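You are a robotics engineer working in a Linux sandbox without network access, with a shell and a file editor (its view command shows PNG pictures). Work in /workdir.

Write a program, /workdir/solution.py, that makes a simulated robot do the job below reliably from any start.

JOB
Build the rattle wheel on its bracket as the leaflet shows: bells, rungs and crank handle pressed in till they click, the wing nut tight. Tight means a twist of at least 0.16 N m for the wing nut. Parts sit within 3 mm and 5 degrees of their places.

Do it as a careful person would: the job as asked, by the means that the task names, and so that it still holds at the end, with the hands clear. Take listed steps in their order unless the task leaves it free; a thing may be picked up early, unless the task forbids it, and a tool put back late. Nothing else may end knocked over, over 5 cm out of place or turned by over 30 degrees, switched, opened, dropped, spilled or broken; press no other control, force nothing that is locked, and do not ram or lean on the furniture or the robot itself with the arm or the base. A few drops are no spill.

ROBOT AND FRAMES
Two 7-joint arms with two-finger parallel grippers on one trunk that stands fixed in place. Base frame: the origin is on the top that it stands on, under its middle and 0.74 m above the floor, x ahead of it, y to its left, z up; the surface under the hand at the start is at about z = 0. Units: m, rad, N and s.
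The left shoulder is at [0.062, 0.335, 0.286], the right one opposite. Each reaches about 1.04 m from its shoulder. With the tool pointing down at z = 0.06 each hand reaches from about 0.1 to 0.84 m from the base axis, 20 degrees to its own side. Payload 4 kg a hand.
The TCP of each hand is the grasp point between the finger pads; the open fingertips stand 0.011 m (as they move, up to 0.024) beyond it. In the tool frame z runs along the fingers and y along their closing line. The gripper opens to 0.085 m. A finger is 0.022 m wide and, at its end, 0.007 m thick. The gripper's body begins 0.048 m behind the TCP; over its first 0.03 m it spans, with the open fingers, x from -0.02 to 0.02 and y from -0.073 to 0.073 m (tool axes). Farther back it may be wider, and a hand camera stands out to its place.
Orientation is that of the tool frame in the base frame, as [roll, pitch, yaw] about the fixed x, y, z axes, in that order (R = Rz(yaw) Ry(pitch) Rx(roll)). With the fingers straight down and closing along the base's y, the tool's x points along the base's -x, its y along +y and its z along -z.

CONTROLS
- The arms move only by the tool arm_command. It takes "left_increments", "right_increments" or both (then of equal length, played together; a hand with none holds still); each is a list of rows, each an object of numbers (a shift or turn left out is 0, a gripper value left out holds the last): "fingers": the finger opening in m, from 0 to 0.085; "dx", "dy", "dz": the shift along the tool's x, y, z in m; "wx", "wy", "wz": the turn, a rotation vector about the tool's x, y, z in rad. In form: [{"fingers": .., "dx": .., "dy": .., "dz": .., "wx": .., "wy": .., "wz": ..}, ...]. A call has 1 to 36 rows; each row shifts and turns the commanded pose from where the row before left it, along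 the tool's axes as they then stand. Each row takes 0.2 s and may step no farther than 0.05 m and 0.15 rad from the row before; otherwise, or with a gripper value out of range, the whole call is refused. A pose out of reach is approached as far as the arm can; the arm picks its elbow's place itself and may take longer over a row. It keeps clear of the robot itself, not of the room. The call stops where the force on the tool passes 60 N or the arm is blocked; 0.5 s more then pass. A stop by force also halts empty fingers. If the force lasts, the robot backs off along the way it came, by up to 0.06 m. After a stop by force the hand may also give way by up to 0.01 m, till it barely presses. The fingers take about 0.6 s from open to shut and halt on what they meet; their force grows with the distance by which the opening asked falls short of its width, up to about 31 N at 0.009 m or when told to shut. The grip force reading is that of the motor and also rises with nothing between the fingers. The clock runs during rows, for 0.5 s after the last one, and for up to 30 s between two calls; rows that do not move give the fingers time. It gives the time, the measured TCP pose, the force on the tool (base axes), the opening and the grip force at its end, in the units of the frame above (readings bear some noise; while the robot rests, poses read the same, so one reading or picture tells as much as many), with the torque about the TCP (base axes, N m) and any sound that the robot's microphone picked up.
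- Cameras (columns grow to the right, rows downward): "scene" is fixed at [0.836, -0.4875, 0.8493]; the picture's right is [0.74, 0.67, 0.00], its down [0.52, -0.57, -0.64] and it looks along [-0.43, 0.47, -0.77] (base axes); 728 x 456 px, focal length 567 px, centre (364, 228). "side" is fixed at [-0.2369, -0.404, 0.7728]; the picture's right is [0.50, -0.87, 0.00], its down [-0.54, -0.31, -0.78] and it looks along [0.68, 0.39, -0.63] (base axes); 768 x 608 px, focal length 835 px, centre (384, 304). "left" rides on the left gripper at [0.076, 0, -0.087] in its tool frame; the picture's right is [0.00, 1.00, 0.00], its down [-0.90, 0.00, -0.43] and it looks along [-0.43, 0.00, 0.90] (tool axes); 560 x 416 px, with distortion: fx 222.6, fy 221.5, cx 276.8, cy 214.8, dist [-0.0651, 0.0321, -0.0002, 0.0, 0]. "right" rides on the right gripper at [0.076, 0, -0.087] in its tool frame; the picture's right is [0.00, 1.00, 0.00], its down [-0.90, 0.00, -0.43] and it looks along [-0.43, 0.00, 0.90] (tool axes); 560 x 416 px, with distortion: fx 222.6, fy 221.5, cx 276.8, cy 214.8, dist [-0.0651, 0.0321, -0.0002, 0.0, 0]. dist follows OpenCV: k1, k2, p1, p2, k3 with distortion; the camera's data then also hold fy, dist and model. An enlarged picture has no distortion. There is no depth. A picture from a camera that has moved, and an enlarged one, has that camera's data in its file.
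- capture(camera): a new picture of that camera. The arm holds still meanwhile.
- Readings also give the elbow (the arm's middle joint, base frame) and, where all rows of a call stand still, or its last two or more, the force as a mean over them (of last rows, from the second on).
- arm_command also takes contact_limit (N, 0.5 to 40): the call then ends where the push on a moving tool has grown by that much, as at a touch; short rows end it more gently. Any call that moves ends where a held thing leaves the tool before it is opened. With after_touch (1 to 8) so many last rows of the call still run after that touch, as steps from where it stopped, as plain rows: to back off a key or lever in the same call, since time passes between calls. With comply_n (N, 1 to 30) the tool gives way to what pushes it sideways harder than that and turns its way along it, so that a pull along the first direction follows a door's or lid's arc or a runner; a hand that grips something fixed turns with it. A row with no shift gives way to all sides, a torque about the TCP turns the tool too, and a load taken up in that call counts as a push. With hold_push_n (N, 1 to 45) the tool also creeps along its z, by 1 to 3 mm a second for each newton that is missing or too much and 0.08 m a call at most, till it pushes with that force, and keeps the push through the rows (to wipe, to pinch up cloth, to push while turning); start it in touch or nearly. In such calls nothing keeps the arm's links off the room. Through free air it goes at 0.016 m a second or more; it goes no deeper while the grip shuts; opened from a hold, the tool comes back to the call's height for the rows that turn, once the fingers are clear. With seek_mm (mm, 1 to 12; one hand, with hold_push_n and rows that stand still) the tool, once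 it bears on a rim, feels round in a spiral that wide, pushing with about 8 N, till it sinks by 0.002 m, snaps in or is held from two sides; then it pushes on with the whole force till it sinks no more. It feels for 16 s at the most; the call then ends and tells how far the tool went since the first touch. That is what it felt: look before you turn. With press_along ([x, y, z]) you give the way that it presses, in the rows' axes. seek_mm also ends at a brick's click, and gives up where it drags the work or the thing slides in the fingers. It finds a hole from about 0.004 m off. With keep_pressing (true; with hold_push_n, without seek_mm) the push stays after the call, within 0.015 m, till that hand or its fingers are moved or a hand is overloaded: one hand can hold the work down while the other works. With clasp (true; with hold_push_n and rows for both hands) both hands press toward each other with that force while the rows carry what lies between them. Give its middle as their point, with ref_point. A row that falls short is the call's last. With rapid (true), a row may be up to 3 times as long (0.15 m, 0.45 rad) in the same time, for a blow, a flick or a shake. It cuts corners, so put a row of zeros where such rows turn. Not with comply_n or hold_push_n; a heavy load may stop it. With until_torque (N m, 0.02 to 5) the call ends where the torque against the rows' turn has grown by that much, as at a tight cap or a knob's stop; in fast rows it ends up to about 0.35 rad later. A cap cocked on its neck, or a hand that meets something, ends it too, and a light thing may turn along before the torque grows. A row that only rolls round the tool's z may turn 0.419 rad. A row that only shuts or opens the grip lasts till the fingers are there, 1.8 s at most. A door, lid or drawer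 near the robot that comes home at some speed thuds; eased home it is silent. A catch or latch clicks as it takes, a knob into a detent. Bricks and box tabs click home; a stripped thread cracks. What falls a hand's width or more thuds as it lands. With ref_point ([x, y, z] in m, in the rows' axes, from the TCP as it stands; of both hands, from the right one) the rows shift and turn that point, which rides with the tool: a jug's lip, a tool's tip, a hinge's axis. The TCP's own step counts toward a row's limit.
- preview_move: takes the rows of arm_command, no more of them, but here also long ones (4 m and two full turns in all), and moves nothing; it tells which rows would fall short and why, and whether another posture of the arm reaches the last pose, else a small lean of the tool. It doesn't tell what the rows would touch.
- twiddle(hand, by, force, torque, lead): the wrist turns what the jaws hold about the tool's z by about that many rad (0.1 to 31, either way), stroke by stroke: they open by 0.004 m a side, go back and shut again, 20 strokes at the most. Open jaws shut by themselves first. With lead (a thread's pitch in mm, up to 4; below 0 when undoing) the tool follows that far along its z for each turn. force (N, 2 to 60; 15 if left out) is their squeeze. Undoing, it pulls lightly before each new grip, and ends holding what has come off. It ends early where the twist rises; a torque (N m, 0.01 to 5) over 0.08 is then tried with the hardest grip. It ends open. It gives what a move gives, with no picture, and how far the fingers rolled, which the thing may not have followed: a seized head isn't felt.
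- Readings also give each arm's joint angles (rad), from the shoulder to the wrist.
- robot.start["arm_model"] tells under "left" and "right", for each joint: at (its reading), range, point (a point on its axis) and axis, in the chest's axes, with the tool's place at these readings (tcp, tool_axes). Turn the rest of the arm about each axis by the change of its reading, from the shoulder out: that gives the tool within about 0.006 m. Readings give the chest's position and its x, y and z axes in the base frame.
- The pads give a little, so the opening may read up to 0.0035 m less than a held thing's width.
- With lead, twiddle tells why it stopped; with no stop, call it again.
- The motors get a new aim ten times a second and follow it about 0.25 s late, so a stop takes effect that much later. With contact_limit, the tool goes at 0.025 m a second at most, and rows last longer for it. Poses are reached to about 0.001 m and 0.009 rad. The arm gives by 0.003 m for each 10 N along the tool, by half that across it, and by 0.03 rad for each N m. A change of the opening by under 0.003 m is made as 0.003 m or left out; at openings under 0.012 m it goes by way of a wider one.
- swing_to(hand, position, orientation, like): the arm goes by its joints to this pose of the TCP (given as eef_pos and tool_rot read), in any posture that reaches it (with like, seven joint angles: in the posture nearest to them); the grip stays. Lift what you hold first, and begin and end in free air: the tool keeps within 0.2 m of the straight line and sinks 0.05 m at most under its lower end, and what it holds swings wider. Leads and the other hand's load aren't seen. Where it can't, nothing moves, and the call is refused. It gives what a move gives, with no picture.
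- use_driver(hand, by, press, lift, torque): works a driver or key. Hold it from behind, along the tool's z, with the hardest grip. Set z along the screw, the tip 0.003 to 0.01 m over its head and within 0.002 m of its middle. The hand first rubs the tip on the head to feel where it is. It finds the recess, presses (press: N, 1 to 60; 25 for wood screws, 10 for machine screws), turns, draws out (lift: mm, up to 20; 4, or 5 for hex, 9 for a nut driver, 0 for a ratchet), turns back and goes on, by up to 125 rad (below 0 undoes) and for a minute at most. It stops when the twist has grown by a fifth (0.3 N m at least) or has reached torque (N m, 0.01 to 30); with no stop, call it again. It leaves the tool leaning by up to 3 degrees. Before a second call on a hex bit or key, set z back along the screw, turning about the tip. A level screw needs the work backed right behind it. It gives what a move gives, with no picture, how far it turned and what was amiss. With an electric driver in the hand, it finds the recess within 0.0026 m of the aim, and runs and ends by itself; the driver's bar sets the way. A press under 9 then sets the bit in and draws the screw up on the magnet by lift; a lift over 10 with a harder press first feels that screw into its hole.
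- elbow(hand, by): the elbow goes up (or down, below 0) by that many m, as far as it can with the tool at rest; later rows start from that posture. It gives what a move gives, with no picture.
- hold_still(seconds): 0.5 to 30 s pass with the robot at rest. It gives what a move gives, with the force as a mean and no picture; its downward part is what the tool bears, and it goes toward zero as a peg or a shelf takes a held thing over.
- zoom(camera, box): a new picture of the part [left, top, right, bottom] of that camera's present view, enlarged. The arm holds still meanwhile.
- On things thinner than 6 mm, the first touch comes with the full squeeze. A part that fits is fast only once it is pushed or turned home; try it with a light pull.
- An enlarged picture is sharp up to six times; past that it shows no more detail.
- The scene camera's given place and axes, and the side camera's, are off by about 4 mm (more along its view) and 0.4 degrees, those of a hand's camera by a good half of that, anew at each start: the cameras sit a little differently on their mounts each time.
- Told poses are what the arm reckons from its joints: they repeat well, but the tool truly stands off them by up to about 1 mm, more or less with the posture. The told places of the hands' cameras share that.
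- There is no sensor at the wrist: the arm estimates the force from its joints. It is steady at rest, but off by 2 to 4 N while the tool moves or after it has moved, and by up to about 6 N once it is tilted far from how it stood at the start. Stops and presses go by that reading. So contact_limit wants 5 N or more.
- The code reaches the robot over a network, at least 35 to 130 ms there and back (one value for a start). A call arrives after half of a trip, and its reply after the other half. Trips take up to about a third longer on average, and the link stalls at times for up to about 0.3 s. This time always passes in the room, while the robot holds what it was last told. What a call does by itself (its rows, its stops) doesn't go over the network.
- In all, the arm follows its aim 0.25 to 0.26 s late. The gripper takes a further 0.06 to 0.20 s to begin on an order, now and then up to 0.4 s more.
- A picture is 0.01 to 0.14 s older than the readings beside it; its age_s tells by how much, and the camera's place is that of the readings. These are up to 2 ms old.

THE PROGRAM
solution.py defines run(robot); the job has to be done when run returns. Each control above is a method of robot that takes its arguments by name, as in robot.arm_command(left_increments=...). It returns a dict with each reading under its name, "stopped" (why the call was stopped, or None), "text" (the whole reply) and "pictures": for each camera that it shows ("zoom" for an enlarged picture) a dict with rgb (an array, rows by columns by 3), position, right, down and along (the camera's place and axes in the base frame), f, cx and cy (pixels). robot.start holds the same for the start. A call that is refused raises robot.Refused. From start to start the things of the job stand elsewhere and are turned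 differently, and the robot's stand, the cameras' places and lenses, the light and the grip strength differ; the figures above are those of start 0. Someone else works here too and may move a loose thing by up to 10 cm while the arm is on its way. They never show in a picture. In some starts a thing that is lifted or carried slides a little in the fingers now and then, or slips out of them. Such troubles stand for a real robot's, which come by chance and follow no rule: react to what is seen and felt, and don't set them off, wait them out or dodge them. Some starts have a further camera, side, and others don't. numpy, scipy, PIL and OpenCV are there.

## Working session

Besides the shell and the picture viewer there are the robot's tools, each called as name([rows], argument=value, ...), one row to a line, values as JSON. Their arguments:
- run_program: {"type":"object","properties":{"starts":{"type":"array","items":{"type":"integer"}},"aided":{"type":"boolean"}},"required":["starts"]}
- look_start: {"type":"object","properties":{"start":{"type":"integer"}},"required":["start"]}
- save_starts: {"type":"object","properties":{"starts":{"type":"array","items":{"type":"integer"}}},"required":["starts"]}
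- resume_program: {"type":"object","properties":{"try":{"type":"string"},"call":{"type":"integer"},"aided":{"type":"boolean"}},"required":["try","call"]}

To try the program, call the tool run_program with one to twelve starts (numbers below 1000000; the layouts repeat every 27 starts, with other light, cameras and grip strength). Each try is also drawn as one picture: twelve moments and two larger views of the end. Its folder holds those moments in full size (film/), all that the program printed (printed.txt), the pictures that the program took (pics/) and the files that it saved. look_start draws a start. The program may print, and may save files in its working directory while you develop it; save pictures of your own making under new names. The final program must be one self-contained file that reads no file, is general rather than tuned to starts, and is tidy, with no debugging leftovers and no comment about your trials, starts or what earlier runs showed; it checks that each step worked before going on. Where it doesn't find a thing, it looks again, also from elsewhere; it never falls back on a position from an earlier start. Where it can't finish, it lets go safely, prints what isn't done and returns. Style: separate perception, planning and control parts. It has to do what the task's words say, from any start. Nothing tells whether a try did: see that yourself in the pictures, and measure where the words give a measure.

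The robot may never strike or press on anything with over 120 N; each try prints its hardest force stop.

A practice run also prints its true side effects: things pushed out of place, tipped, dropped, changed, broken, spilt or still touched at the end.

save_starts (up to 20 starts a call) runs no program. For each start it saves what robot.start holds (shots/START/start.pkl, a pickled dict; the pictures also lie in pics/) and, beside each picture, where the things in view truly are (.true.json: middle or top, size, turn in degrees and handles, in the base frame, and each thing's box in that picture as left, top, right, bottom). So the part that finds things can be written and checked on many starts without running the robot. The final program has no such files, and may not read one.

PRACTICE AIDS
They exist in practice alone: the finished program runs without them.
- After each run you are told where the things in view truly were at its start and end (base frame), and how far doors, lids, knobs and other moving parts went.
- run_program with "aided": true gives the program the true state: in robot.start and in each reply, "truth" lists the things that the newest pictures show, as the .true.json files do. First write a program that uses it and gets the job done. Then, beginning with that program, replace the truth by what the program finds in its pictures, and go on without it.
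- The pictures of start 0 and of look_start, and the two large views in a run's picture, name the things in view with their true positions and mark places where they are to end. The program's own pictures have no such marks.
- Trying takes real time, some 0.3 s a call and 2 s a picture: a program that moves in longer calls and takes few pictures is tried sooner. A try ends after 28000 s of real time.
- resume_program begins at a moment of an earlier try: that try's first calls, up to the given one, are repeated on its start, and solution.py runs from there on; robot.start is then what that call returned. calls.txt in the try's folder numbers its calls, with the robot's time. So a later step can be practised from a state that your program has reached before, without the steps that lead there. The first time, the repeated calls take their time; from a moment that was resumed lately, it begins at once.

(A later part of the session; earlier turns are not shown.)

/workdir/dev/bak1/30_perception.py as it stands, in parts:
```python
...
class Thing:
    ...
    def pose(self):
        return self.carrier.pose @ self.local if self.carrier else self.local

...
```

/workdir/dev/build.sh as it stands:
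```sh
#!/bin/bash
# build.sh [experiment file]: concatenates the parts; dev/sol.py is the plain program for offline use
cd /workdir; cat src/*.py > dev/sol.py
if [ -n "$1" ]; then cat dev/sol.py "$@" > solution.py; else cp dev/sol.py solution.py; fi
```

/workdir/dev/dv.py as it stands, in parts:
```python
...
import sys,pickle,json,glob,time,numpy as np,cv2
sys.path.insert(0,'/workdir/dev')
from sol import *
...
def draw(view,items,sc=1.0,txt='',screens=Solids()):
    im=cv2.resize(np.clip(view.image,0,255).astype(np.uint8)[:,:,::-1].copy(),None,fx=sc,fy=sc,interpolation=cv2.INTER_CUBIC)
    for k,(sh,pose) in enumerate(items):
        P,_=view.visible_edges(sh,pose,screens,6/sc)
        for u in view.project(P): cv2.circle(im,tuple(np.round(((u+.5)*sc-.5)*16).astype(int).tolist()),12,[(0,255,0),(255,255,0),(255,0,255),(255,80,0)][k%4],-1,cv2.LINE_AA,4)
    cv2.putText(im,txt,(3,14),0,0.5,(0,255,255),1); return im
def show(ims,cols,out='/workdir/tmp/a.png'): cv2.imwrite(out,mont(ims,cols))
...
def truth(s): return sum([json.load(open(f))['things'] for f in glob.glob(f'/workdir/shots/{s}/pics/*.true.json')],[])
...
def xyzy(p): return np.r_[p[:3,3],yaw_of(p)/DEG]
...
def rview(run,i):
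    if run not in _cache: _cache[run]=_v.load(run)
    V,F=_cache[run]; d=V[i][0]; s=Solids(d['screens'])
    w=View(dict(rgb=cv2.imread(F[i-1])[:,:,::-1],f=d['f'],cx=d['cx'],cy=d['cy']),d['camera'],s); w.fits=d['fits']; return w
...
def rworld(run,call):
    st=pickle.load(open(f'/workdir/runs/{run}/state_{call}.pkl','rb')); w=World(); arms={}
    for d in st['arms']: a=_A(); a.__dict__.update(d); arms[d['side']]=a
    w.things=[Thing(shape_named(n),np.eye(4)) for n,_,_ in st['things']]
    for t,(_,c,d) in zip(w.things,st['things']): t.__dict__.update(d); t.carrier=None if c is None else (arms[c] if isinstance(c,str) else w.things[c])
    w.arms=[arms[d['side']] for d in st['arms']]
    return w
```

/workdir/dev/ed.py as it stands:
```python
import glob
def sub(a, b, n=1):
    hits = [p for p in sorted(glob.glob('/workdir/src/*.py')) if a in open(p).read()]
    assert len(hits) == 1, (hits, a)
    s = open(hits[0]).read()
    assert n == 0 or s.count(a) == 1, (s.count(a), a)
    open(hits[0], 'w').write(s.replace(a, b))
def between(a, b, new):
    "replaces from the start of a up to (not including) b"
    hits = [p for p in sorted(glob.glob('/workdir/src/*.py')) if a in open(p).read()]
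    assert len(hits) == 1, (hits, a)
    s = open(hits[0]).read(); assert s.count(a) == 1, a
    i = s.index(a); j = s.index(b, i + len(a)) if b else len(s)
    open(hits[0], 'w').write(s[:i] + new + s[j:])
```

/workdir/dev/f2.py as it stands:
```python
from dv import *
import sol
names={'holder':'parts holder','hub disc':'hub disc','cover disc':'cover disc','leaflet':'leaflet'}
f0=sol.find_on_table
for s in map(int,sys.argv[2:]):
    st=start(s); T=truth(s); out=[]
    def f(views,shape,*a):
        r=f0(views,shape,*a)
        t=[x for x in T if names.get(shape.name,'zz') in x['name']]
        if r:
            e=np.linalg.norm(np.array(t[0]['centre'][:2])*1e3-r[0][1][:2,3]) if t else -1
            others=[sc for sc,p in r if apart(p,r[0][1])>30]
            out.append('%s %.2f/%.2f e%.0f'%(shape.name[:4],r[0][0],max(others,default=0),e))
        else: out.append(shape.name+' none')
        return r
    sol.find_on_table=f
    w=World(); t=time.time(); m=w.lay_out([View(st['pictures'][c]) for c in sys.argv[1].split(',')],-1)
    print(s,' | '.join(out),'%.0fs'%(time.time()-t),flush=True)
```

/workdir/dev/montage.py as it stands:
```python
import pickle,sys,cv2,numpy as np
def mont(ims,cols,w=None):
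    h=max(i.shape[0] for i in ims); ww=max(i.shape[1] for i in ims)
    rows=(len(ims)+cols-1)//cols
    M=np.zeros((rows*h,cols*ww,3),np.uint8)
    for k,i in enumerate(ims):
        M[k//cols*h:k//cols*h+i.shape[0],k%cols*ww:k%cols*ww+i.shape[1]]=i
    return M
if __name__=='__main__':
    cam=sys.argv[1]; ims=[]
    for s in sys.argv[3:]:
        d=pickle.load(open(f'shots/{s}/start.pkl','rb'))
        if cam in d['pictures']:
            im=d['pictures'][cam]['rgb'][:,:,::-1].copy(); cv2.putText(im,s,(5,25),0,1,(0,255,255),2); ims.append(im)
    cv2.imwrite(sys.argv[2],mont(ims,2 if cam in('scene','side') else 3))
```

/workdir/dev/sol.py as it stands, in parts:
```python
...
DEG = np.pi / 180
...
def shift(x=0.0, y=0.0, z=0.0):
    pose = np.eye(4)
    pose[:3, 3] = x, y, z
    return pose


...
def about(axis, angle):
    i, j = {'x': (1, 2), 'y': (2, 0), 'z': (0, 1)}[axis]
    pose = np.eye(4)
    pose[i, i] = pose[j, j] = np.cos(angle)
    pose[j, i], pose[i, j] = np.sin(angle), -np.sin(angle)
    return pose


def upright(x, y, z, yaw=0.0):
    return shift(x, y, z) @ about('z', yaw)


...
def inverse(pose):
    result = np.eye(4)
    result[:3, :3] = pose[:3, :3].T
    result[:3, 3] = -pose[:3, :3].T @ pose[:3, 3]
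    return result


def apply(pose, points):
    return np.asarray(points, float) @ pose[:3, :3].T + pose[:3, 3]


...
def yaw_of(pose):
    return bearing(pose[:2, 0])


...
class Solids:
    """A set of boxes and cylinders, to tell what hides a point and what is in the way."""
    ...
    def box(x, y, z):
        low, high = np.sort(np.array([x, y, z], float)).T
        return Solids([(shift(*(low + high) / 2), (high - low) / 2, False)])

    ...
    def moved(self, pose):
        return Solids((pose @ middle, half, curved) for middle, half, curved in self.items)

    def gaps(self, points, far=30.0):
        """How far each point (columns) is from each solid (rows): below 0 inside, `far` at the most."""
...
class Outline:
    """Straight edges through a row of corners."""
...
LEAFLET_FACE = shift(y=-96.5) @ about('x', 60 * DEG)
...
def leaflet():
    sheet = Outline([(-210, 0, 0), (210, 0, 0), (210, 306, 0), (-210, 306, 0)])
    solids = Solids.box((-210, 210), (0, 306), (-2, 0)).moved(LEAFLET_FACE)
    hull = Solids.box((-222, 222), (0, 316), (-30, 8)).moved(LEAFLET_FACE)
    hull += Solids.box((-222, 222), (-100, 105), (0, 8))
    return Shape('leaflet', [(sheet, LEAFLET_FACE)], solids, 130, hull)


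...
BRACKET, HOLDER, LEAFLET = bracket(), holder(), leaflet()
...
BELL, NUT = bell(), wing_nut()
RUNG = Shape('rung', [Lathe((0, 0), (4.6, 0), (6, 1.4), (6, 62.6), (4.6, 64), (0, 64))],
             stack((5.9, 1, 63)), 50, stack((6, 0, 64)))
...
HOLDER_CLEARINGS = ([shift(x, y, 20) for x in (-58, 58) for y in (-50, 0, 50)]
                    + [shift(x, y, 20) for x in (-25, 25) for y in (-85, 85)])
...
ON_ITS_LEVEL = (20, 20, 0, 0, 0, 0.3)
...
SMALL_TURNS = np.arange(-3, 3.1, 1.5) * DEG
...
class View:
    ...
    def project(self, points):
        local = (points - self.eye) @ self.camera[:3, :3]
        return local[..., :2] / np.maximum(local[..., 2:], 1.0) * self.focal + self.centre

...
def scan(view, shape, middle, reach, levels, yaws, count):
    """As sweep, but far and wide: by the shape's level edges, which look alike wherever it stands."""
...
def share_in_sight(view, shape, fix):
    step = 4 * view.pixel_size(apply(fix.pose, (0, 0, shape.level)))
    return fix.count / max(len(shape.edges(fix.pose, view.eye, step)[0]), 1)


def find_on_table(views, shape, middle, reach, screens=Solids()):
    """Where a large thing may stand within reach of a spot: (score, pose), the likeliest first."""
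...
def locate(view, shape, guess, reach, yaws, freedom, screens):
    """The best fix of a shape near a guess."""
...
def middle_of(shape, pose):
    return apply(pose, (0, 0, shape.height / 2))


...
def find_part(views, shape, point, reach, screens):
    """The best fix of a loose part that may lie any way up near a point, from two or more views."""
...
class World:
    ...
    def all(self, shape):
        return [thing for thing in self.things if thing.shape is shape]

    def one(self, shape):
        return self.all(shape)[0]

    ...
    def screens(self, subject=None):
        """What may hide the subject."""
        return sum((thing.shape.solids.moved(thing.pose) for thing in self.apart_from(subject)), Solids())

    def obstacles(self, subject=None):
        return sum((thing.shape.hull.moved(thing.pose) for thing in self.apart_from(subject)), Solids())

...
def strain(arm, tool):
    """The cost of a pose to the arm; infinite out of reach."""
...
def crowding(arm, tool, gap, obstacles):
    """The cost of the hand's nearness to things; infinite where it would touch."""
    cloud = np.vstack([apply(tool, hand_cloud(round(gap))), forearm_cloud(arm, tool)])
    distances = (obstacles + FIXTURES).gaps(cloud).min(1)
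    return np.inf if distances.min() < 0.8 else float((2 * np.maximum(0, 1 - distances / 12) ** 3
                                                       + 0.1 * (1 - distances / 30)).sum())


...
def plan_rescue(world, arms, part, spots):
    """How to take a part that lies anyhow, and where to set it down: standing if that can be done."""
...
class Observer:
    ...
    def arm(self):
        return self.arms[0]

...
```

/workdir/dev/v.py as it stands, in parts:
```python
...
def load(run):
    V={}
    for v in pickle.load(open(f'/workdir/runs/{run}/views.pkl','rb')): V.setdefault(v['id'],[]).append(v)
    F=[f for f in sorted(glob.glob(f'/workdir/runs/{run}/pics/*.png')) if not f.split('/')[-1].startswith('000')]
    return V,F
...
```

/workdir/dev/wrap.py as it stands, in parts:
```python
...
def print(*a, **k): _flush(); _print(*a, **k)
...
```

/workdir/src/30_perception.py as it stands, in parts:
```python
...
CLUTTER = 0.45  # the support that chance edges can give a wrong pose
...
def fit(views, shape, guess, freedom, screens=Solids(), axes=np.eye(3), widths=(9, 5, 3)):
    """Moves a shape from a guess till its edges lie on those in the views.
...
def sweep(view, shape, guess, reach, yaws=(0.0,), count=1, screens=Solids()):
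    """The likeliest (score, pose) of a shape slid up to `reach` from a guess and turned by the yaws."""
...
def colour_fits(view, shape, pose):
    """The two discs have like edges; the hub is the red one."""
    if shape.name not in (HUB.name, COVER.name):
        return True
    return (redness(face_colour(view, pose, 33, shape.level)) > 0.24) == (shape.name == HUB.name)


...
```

View /workdir/tmp/a.png

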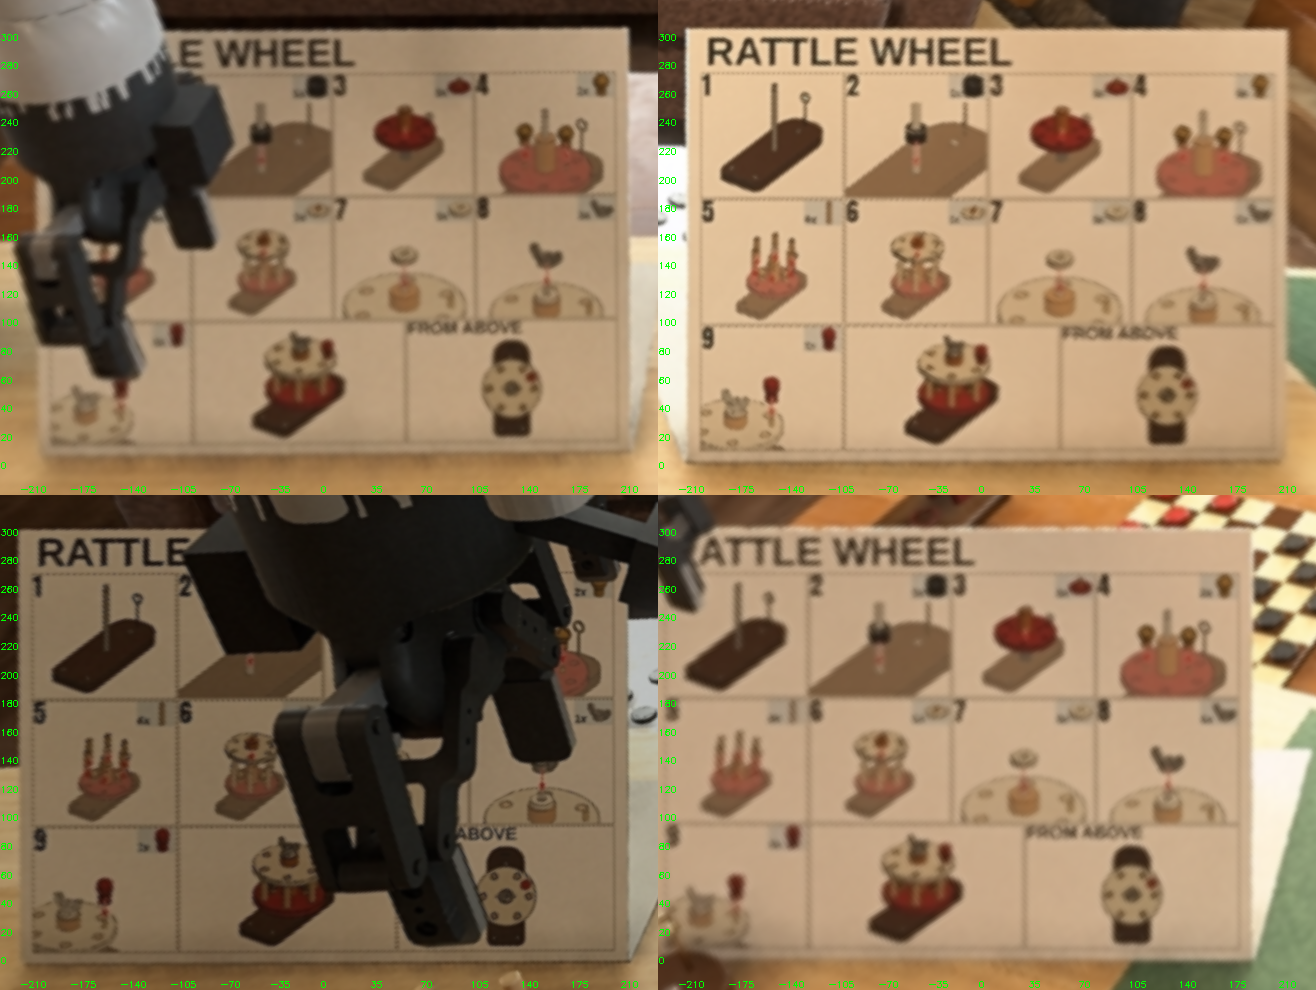

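```bash
cd /workdir; cat > tmp/e.py <<'E'
import sys; sys.path.insert(0,'/workdir/dev')
from ed import *
sub("""    solids = Solids.box((-210, 210), (0, 306), (-2, 0))""","""    rules = [Outline([(-200, y, 0), (200, y, 0)], False) for y in (98, 186, 274)]
    rules += [Outline([(x, low, 0), (x, high, 0)], False)
              for x, low, high in ((-100, 10, 274), (0, 98, 274), (100, 98, 274), (50, 10, 98))]
    solids = Solids.box((-210, 210), (0, 306), (-2, 0))""")
sub("[(sheet, LEAFLET_FACE)]","[(lines, LEAFLET_FACE) for lines in [sheet] + rules]")
E
python tmp/e.py; dev/build.sh dev/wrap.py; cat > tmp/t.py <<'E'
import sys; sys.path.insert(0,'dev')
from dv import *
import sol
for run,s in (('031_start37',10),('031_start35',35)):
    vs=[rview(run,i) for i in (1,2,3)]
    T=[t for t in truth(s) if 'leaflet' in t['name']][0]; c=np.array(T['centre'][:2])*1e3
    ax=(590,-470) if s==10 else (402,14)
    for v in vs:
      for lv in ([0,265],[0,85,161,265]):
        t=time.time(); r=scan(v,LEAFLET,ax,500,lv,np.arange(0,360,2)*DEG,40)
        print(lv,[(i,round(sc,2)) for i,(sc,p) in enumerate(r) if np.linalg.norm(p[:2,3]-c)<25], round(r[0][0],2), '%.1f'%(time.time()-t))
    print([(round(a,2),xyzy(p)) for a,p in find_on_table(vs,LEAFLET,ax,500)[:5]])
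E
python tmp/t.py
```

```text
[0, 265] [(0, 0.59)] 0.59 2.9
[0, 85, 161, 265] [(1, 0.42)] 0.53 5.6
[0, 265] [] 0.65 2.8
[0, 85, 161, 265] [(6, 0.26)] 0.65 6.0
[0, 265] [] 0.45 2.7
[0, 85, 161, 265] [] 0.35 5.2
[(0.16, array([ 405.74, -697.93,    0.  ,  138.68])), (-0.02, array([ 405.06,    4.49,    0.  , -134.86])), (-0.07, array([480.39, -53.98,   0.  , -43.97])), (-0.09, array([ 551.71, -124.34,    0.  ,  -42.68])), (-0.1, array([ 526.34, -353.46,    0.  ,  134.94]))]
[0, 265] [(2, 0.54)] 0.6 2.8
[0, 85, 161, 265] [(9, 0.45)] 0.52 5.5
[0, 265] [(9, 0.3)] 0.43 2.9
[0, 85, 161, 265] [(8, 0.27)] 0.45 5.4
[0, 265] [(1, 0.57)] 0.6 2.8
[0, 85, 161, 265] [(0, 0.44)] 0.44 5.8
[(1.09, array([530.33, 253.55,   0.  ,  17.72])), (1.08, array([530.36, 253.55,   0.  ,  18.15])), (1.08, array([530.31, 252.61,   0.  ,  18.11])), (-0.04, array([681.79, 317.82,   0.  ,  75.6 ])), (-0.05, array([ 495.35, -252.5 ,    0.  ,  179.57]))]
```

```bash
cd /workdir; cat > tmp/t.py <<'E'
import sys; sys.path.insert(0,'dev')
from dv import *
import sol
vs=[rview('031_start37',i) for i in (1,2,3)]
ims=[]
g=upright(391,-696,0,139*DEG)
for v in vs[:2]:
  for fr in (ON_ITS_LEVEL,(20,20,5,0,0,.3)):
    f=locate(v,LEAFLET,g,22,SMALL_TURNS,fr,Solids()); print(xyzy(f.pose),f.support,f.count,share_in_sight(v,LEAFLET,f))
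    ims.append(draw(v,[(LEAFLET,f.pose)],1.0))
show(ims,2)
E
python tmp/t.py
```

```text
[ 397.87 -691.1     0.    138.78] 0.7681085359288933 522 0.9738805970149254
[ 392.67 -693.96   -6.6   138.77] 0.8271837744299413 518 0.9736842105263158
[ 385.7  -696.88    0.    138.61] 0.8159614219945881 162 0.37327188940092165
[ 385.36 -698.52   -1.74  138.68] 0.8462442270727024 160 0.37209302325581395
```

View /workdir/tmp/a.png

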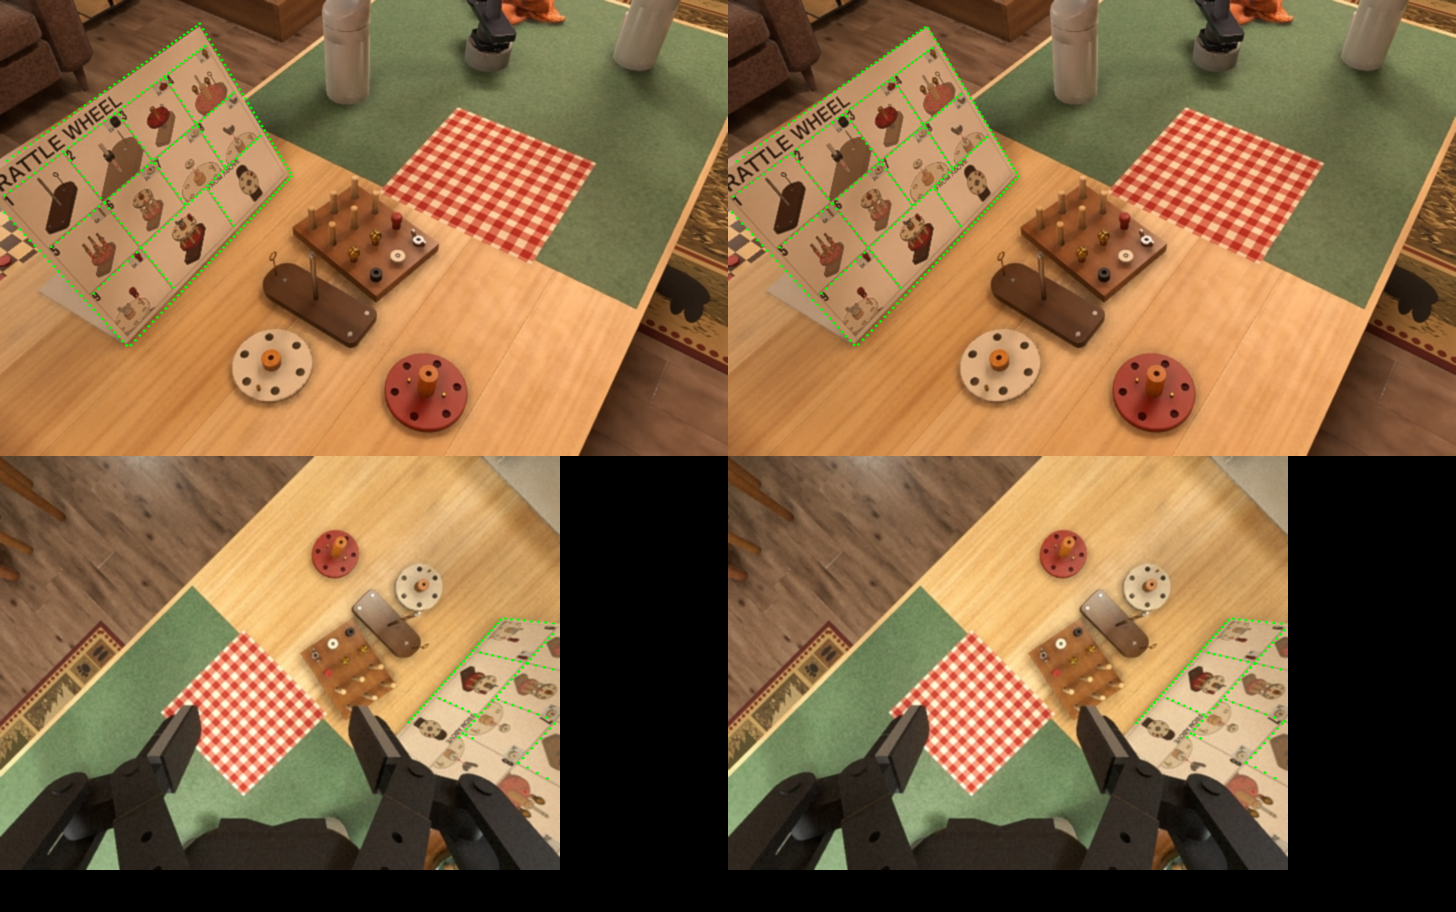

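```bash
cd /workdir; cat > tmp/e.py <<'E'
import sys; sys.path.insert(0,'/workdir/dev')
from ed import *
between("    def judge(view, pose):","def locate(view","""    freedom = (20, 20, 4, 0, 0, 0.3) if shape is LEAFLET else ON_ITS_LEVEL

    def judge(view, poses):
        fixes = [fit([view], shape, pose, freedom, screens, widths=(8, 4, 3)) for pose in poses]
        fixes = [fix for fix in fixes if share_in_sight(view, shape, fix) > 0.35 and colour_fits(view, shape, fix.pose)
                 and (shape is not LEAFLET or apply(inverse(fix.pose @ LEAFLET_FACE), view.eye)[2] > 100)]
        return sorted(fixes, key=lambda fix: -fix.support)

    found = []
    for view in views:
        poses = [pose for _, pose in scan(view, shape, middle, reach, levels, np.arange(0, period, step) * DEG, 14)]
        for fix in judge(view, [pose @ about('z', flip * np.pi) for pose in poses for flip in range(flips)])[:4]:
            agreeing = []
            for other in views:
                guesses = [pose for _, pose in sweep(other, shape, fix.pose, 22)] + [fix.pose] * (other is view)
                agreeing += [each for each in judge(other, guesses)[:1] if each.support > CLUTTER]
            if agreeing:
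                middling = np.mean([each.pose[:2, 3] for each in agreeing], axis=0)
                found.append((sum(each.support - CLUTTER for each in agreeing),
                              upright(*middling, 0, yaw_of(fix.pose))))
    return sorted(found, key=lambda entry: -entry[0])


""")
E
cat dev/ed.py; python tmp/e.py; grep -n "def find_on_table" -A36 src/30_perception.py | tail -14; dev/build.sh dev/wrap.py; (python dev/f2.py scene,side 0 1 2 3 4 5 6 7 8 9 10 11 12 13 > tmp/o1.txt &  python dev/f2.py scene 27 28 29 30 31 32 33 34 35 36 37 38 39 40 > tmp/o2.txt; wait); cat tmp/o1.txt tmp/o2.txt
```

```text
import glob
def sub(a, b, n=1):
    hits = [p for p in sorted(glob.glob('/workdir/src/*.py')) if a in open(p).read()]
    assert len(hits) == 1, (hits, a)
    s = open(hits[0]).read()
    assert n == 0 or s.count(a) == 1, (s.count(a), a)
    open(hits[0], 'w').write(s.replace(a, b))
def between(a, b, new):
    "replaces from the start of a up to (not including) b"
    hits = [p for p in sorted(glob.glob('/workdir/src/*.py')) if a in open(p).read()]
    assert len(hits) == 1, (hits, a)
    s = open(hits[0]).read(); assert s.count(a) == 1, a
    i = s.index(a); j = s.index(b, i + len(a)) if b else len(s)
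    open(hits[0], 'w').write(s[:i] + new + s[j:])
276-                middling = np.mean([each.pose[:2, 3] for each in agreeing], axis=0)
277-                found.append((sum(each.support - CLUTTER for each in agreeing),
278-                              upright(*middling, 0, yaw_of(fix.pose))))
279-    return sorted(found, key=lambda entry: -entry[0])
280-
281-
282-def locate(view, shape, guess, reach, yaws, freedom, screens):
283-    """The best fix of a shape near a guess."""
284-    best = NO_FIX._replace(pose=guess)
285-    for _, pose in sweep(view, shape, guess, reach, yaws, 3, screens):
286-        sight = apply(pose, (0, 0, shape.level)) - view.eye
287-        for rise in (0, 3, -3) if freedom[2] > 2 else (0,):
288-            fix = fit([view], shape, shift(*sight * rise / sight[2]) @ pose, freedom, screens)
289-            best = max(best, fix, key=lambda each: each.support)
0 hold 0.67/0.03 e5 | brac 0.76/0.10 e-1 | hub  0.95/0.00 e7 | cove 0.91/0.00 e8 | leaf 0.63/0.03 e5 23s
1 hold 0.68/0.01 e-1 | brac 0.79/0.08 e-1 | hub  0.95/0.04 e5 | cove 0.94/0.00 e6 | leaf 0.83/0.00 e3 23s
2 hold 0.69/0.01 e7 | brac 0.78/0.09 e-1 | hub  0.94/0.00 e6 | cove 0.92/0.00 e6 | leaf 0.75/0.01 e9 22s
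3 hold 0.66/0.00 e5 | brac 0.68/0.03 e-1 | hub  0.82/0.00 e6 | cove 0.91/0.00 e8 | leaf 0.76/0.39 e3 25s
4 hold 0.68/0.00 e8 | brac 0.78/0.04 e-1 | hub  0.97/0.00 e7 | cove 0.95/0.00 e8 | leaf 0.53/0.00 e9 25s
5 hold 0.67/0.00 e5 | brac 0.54/0.01 e-1 | hub  0.88/0.00 e6 | cove 0.83/0.00 e6 | leaf 0.78/0.00 e12 26s
6 hold 0.66/0.00 e3 | brac 0.84/0.13 e-1 | hub  0.90/0.00 e2 | cove 0.82/0.00 e2 | leaf 0.73/0.00 e3 26s
7 hold 0.67/0.00 e2 | brac 0.75/0.05 e-1 | hub  0.92/0.00 e1 | cove 0.94/0.00 e1 | leaf 0.53/0.09 e-1 26s
8 hold 0.69/0.00 e3 | brac 0.78/0.11 e-1 | hub  0.86/0.00 e3 | cove 0.86/0.00 e3 | leaf 0.77/0.01 e5 25s
9 hold 0.69/0.03 e4 | brac 0.78/0.07 e-1 | hub  0.92/0.00 e4 | cove 0.91/0.00 e3 | leaf 0.67/0.00 e6 25s
10 hold 0.61/0.00 e3 | brac 0.71/0.11 e-1 | hub  0.95/0.11 e2 | cove 0.99/0.00 e2 | leaf 0.82/0.03 e11 24s
11 hold 0.70/0.00 e5 | brac 0.91/0.10 e-1 | hub  0.93/0.00 e7 | cove 0.96/0.00 e7 | leaf 0.71/0.35 e13 23s
12 hold 0.64/0.00 e-1 | brac 0.78/0.10 e-1 | hub  0.96/0.01 e6 | cove 0.97/0.06 e6 | leaf 0.71/0.00 e4 23s
13 hold 0.71/0.01 e-1 | brac 0.78/0.08 e-1 | hub  0.90/0.00 e4 | cove 0.58/0.00 e5 | leaf 0.70/0.00 e4 23s
27 hold 0.33/0.00 e7 | brac 0.37/0.02 e-1 | hub  0.49/0.00 e8 | cove 0.47/0.00 e8 | leaf 0.39/0.00 e9 11s
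28 hold 0.38/0.00 e6 | brac 0.38/0.00 e-1 | hub  0.51/0.00 e7 | cove 0.50/0.00 e7 | leaf 0.33/0.07 e10 11s
29 hold 0.28/0.00 e10 | brac 0.39/0.04 e-1 | hub  0.49/0.00 e13 | cove 0.47/0.00 e16 | leaf 0.39/0.00 e13 11s
30 hold 0.37/0.00 e13 | brac 0.32/0.03 e-1 | hub  0.43/0.00 e19 | cove 0.44/0.00 e22 | leaf 0.39/0.00 e14 11s
31 hold 0.25/0.00 e13 | brac 0.29/0.03 e-1 | hub  0.47/0.00 e11 | cove 0.45/0.00 e12 | leaf 0.34/0.00 e16 11s
32 hold 0.39/0.00 e8 | brac 0.43/0.10 e-1 | hub  0.52/0.00 e7 | cove 0.50/0.00 e8 | leaf 0.44/0.06 e10 11s
33 hold 0.30/0.00 e5 | brac 0.43/0.07 e-1 | hub  0.47/0.07 e3 | cove 0.47/0.00 e3 | leaf 0.33/0.00 e3 11s
34 hold 0.34/0.00 e-1 | brac 0.36/0.05 e-1 | hub  0.46/0.02 e10 | cove 0.48/0.00 e13 | leaf 0.39/0.00 e-1 11s
35 hold 0.36/0.00 e5 | brac 0.37/0.08 e-1 | hub  0.46/0.00 e7 | cove 0.48/0.00 e5 | leaf 0.39/0.00 e11 11s
36 hold 0.26/0.00 e8 | brac 0.40/0.13 e-1 | hub  0.45/0.00 e8 | cove 0.43/0.00 e9 | leaf 0.39/0.00 e4 12s
37 hold 0.28/0.01 e-1 | brac 0.35/0.07 e-1 | hub  0.44/0.00 e6 | cove 0.45/0.00 e5 | leaf 0.39/0.00 e8 12s
38 hold 0.34/0.00 e6 | brac 0.44/0.05 e-1 | hub  0.43/0.00 e9 | cove 0.46/0.00 e11 | leaf 0.37/0.01 e20 12s
39 hold 0.31/0.00 e-1 | brac 0.41/0.05 e-1 | hub  0.47/0.00 e5 | cove 0.49/0.08 e6 | leaf 0.38/0.00 e7 12s
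40 hold 0.36/0.03 e7 | brac 0.42/0.03 e-1 | hub  0.44/0.00 e6 | cove 0.29/0.00 e6 | leaf 0.28/0.00 e10 12s
```

```bash
cd /workdir; cat > tmp/t.py <<'E'
import sys; sys.path.insert(0,'dev')
from dv import *
import sol
w=rworld('031_start37',332)
st=pickle.load(open('runs/031_start37/state_332.pkl','rb'))
part=w.things[st['part']]; print(part.pose, part.astray)
spots=st['cleared']+[w.one(HOLDER).pose@s for s in HOLDER_CLEARINGS]+[shift(*middle_of(part.shape,part.pose)[:2])]
for n in ('pick_cost','plan_set_down','way_out'):
    def mk(n,f):
        def g(*a):
            r=f(*a); v=r[0] if isinstance(r,tuple) else (np.inf if r is None else 0 if n=='way_out' else r)
            C.setdefault(n,[]).append(v); return r
        return g
    setattr(sol,n,mk(n,getattr(sol,n)))
C={}
t=time.time(); print(plan_rescue(w,w.arms,part,spots), time.time()-t)
for k,v in C.items(): print(k,len(v),np.isfinite(v).sum(),np.min(v))
E
python tmp/t.py
```

```text
[[   0.01   -0.41    0.91  683.03]
 [  -0.03    0.91    0.41 -410.94]
 [  -1.     -0.03    0.      5.9 ]
 [   0.      0.      0.      1.  ]] False
None 31.40081024169922
pick_cost 102 69 0.9361984693101739
plan_set_down 53 0 inf
```

```bash
cd /workdir; cat > tmp/t.py <<'E'
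import sys; sys.path.insert(0,'dev')
from dv import *
import sol
w=rworld('031_start37',332)
st=pickle.load(open('runs/031_start37/state_332.pkl','rb'))
part=w.things[st['part']]
spots=st['cleared']+[w.one(HOLDER).pose@s for s in HOLDER_CLEARINGS]+[shift(*middle_of(part.shape,part.pose)[:2])]
ob=w.obstacles(part)
for s in spots:
    print(s[:3,3], ob.gaps(apply(shift(z=10)@s,RUNG.cloud)).min(), [ (t.shape.name, round(t.shape.hull.moved(t.pose).gaps(apply(shift(z=10)@s,RUNG.cloud)).min(),1)) for t in w.things if t.shape.hull.moved(t.pose).gaps(apply(shift(z=10)@s,RUNG.cloud)).min()<8])
E
python tmp/t.py; grep -n "def gaps" -A22 src/10_geometry.py
```

```text
[ 772.07 -278.77    0.  ] 30.0 []
[ 554.7  -393.     20.07] 10.200000000000001 []
[ 513.25 -420.97   20.07] 10.200000000000001 []
[ 471.81 -448.94   20.07] 10.200000000000001 []
[ 489.8  -296.85   20.07] 2.0944669809068586 [('wing nut', np.float64(2.1))]
[ 448.36 -324.82   20.07] 10.200000000000001 []
[ 406.92 -352.79   20.07] 10.200000000000001 []
[ 565.25 -346.07   20.07] 9.470910553583806 []
[ 424.34 -441.17   20.07] 10.200000000000001 []
[ 537.28 -304.62   20.07] 9.470910553583828 []
[ 396.37 -399.73   20.07] 10.200000000000001 []
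[ 712.23 -397.85    0.  ] 30.0 [('rung', np.float64(-2.0))]
117:    def gaps(self, points, far=30.0):
118-        """How far each point (columns) is from each solid (rows): below 0 inside, `far` at the most."""
119-        result = np.full((len(self.items), len(points)), far)
120-        for row, (middle, half, curved) in zip(result, self.items):
121-            offsets = points - middle[:3, 3]
122-            near = np.einsum('ij,ij->i', offsets, offsets) < (np.linalg.norm(half) + far) ** 2
123-            if not near.any():
124-                continue
125-            local = np.abs(offsets[near] @ middle[:3, :3])
126-            if curved:
127-                beyond = np.c_[np.hypot(local[:, 0], local[:, 1]) - half[0], local[:, 2] - half[2]]
128-            else:
129-                beyond = local - half
130-            row[near] = np.minimum(far, np.linalg.norm(np.maximum(beyond, 0), axis=1) + np.minimum(beyond.max(1), 0))
131-        return result
132-
133-    def hide(self, eye, points, slack=0.15):
134-        """Which of the points the solids hide from the eye."""
135-        if not self.items or not len(points):
136-            return np.zeros(len(points), bool)
137-        middles, half, curved = (np.array(column) for column in zip(*self.items))
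138-        half = np.maximum(half - slack, 1e-3)[:, None]
139-        start = np.einsum('mi,mij->mj', eye - middles[:, :3, 3], middles[:, :3, :3])[:, None]
```

```bash
cd /workdir; cat > tmp/t.py <<'E'
import sys; sys.path.insert(0,'dev')
from dv import *
import sol
w=rworld('031_start37',332)
st=pickle.load(open('runs/031_start37/state_332.pkl','rb'))
part=w.things[st['part']]
spots=st['cleared']+[w.one(HOLDER).pose@s for s in HOLDER_CLEARINGS]+[shift(*middle_of(part.shape,part.pose)[:2])]
f=sol.plan_set_down; n=[0]
pc=sol.pose_cost
def g(world,arm,part,hold,width,spots,standing):
    L=[]
    def p2(arm,tools,gap,ob,passed=()):
        L.append([strain(arm,t) for t in tools]+[crowding(arm,t,gap,ob) for t in tools]); return pc(arm,tools,gap,ob,passed)
    sol.pose_cost=p2; r=f(world,arm,part,hold,width,spots,standing); sol.pose_cost=pc
    print(arm.side,standing,hold[:3,2],hold[:3,3],len(L),np.isfinite(L).mean(0) if L else None); n[0]+=1
    if n[0]>14: sys.exit()
    return r
sol.plan_set_down=g
plan_rescue(w,w.arms,part,spots)
E
python tmp/t.py
```

```text
right False [ 1.   -0.   -0.09] [-21.83   0.    37.88] 67 [1.   1.   1.   0.54 0.   0.75]
right False [-1.   -0.    0.09] [20.61  0.   34.17] 48 [1.   1.   0.98 0.56 0.   0.69]
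right False [-1.   -0.    0.09] [21.83  0.   48.12] 53 [1.   1.   0.94 0.62 0.   0.81]
right False [ 1.   -0.    0.09] [-21.83   0.    48.12] 62 [1.   1.   0.95 0.61 0.   0.84]
right False [ 1.   -0.    0.09] [-20.61   0.    34.17] 54 [1.   1.   0.98 0.57 0.   0.72]
right False [-0.98 -0.   -0.17] [22.19  0.   39.8 ] 51 [1.   1.   1.   0.63 0.   0.78]
right False [ 0.97 -0.    0.26] [-22.39   0.    44.25] 42 [1.   1.   1.   0.57 0.   0.76]
right False [ 1.   -0.   -0.09] [-20.61   0.    51.83] 67 [1.   1.   1.   0.58 0.   0.79]
right False [ 0.91 -0.    0.42] [-22.26   0.    40.34] 35 [1.   1.   0.97 0.51 0.   0.69]
right False [-0.91 -0.   -0.42] [22.26  0.   45.66] 44 [1.   1.   1.   0.66 0.   0.86]
right False [-1.   -0.    0.09] [20.61  0.   46.17] 52 [1.   1.   0.94 0.6  0.   0.81]
right False [ 1.   -0.    0.09] [-21.83   0.    60.12] 66 [1.   1.   1.   0.7  0.   0.88]
right False [ 1.   -0.    0.09] [-20.61   0.    46.17] 61 [1.   1.   0.95 0.57 0.   0.84]
right False [-0.98 -0.   -0.17] [22.19  0.   51.8 ] 51 [1.   1.   1.   0.63 0.   0.82]
right False [ 0.97 -0.    0.26] [-22.39   0.    56.25] 42 [1.   1.   1.   0.64 0.   0.86]
```

```bash
cd /workdir; grep -n "INJECT\|find_part\|truth.*bell\|leads\|plan_rescue\|Stopped\|^bell" runs/031_start38/out.txt | cut -c1-170 | tail -32
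```

```text
152:bell 1 pressed in: the bell slipped out of the fingers
161:    leads [[495.0, -11.0, 8.0], [209.0, -117.0, 8.0], [566.0, -118.0, 8.0], [624.0, 169.0, 8.0], [299.0, 169.0, 8.0]] 
165:    find_part bell pic[58, 59, 60] at [495. -11.   8.] -> (476.9 -31.5 5.5 y101.7 l77.9) sup 0.76 n258 ev 5.0 14.5s
166:      truth brass bell [467. -22.   9.] yaw 28.0 tilt 76
174:    plan_rescue cost 13.64 right pick (469.5 -23.4 29.2 h-48 t-2.1) place (511.8 -29.0 48.4 h105 t-3.0) w20 13.1s
182:      truth brass bell [467. -22.   9.] yaw 29.0 tilt 77
198:    find_part bell pic[72, 73, 74] at [513. -32.  29.] -> (508.7 -19.0 25.4 y-105.3 l74.1) sup 0.67 n261 ev 3.6 18.8s
199:      truth brass bell [512. -32.  29.] yaw -179.0 tilt 76
200:    leads [[518.0, -117.0, 8.0], [209.0, 117.0, 17.0], [691.0, 4.0, 8.0], [641.0, -342.0, 8.0], [308.0, -117.0, 8.0]] 
204:    find_part bell pic[75, 76, 77] at [ 518. -117.    8.] -> (0.0 0.0 0.0 y0.0 l0.0) sup 0.00 n0 ev -0.0 14.7s
205:      truth brass bell [512. -32.  29.] yaw -179.0 tilt 76
209:    find_part bell pic[78, 79, 80] at [209. 117.  17.] -> (0.0 0.0 0.0 y0.0 l0.0) sup 0.00 n0 ev -0.0 17.7s
210:      truth brass bell [512. -32.  29.] yaw -179.0 tilt 76
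214:    find_part bell pic[81, 82, 83] at [691.   4.   8.] -> (0.0 0.0 0.0 y0.0 l0.0) sup 0.00 n0 ev -0.0 12.4s
215:      truth brass bell [572. -12.  34.] yaw -94.0 tilt 0
222:    find_part bell pic[84, 85, 86] at [ 641. -342.    8.] -> (0.0 0.0 0.0 y0.0 l0.0) sup 0.00 n0 ev -0.0 12.2s
223:      truth brass bell [512. -32.  29.] yaw -179.0 tilt 76
227:    find_part bell pic[87, 88, 89] at [ 308. -117.    8.] -> (0.0 0.0 0.0 y0.0 l0.0) sup 0.00 n0 ev -0.0 14.0s
228:      truth brass bell [512. -32.  29.] yaw -179.0 tilt 76
231:    leads [[396.0, 192.0, 8.0], [425.0, 164.0, 8.0]] 
239:    find_part bell pic[92, 93, 94] at [396. 192.   8.] -> (0.0 0.0 0.0 y0.0 l0.0) sup 0.00 n0 ev -0.0 15.0s
240:      truth brass bell [512. -32.  29.] yaw -179.0 tilt 76
244:    find_part bell pic[95, 96, 97] at [425. 164.   8.] -> (376.4 180.8 21.5 y-120.9 l78.6) sup 0.61 n64 ev 1.3 14.2s
245:      truth brass bell [512. -32.  29.] yaw -179.0 tilt 76
249:    find_part bell pic[98, 99, 100] at [369. 169.  24.] -> (366.1 166.5 5.9 y0.3 l5.0) sup 0.70 n57 ev 1.9 14.6s
250:      truth brass bell [512. -32.  29.] yaw -179.0 tilt 76
254:    find_part bell pic[101, 102, 103] at [423. -32.  47.] -> (443.0 3.3 41.6 y174.6 l180.0) sup 0.89 n80 ev 3.9 14.9s
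255:      truth brass bell [512. -32.  29.] yaw -179.0 tilt 76
259:    find_part bell pic[104, 105, 106] at [443.   3.  28.] -> (442.8 3.7 41.7 y175.1 l177.3) sup 0.94 n82 ev 4.4 15.7s
260:      truth brass bell [512. -32.  29.] yaw -179.0 tilt 76
261:    plan_rescue -> None 18.6s
262:Stopped: no way to take hold of the bell. Not done: bell 1 pressed in, bell 2 pressed in, rung 1 pressed in, rung 2 pressed in, rung 3 pressed in, rung 4 pressed in, 
```

```bash
cd /workdir; cat > tmp/t.py <<'E'
import sys; sys.path.insert(0,'dev')
from dv import *
import sol
run='031_start38'
w=rworld(run,int(sorted(glob.glob(f'runs/{run}/state_*.pkl'),key=lambda f:int(f.split('_')[-1][:-4]))[-1].split('_')[-1][:-4]))
ims=[]
for ids,p in (((72,73,74),(513,-32,29)),((104,105,106),(443,3,28))):
    vs=[rview(run,i) for i in ids]
    b=[t for t in w.all(BELL) if t.carrier is None][0]; b.astray=True
    f=find_part(vs,BELL,np.array(p,float),50,w.screens()); print(xyzy(f.pose),f.support,f.count)
    for v in vs:
        ff=fit([v],BELL,f.pose,(.1,.1,.1,0,0,0),w.screens(),widths=(3,)); print('  ',ff.support,ff.count,share_in_sight(v,BELL,ff))
        im=draw(v,[(BELL,f.pose)],2.0,screens=w.screens()); u=(v.project(middle_of(BELL,f.pose))*2).astype(int); u=np.clip(u,200,np.array(im.shape[1::-1])-200)
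        ims.append(im[u[1]-200:u[1]+200,u[0]-200:u[0]+200])
show(ims,3)
E
python tmp/t.py
```

```text
[ 509.09  -18.81   26.12 -104.42] 0.6764738495963531 262
   0.7104648691477552 92 0.9583333333333334
   0.7162004806408561 84 1.0
   0.6203203446030441 86 1.0
[442.82   3.69  41.74 175.48] 0.9370827698285313 82
   0.952792662802186 26 0.3170731707317073
   0.9805910751564507 25 0.21367521367521367
   0.9342298385517235 26 0.22033898305084745
```

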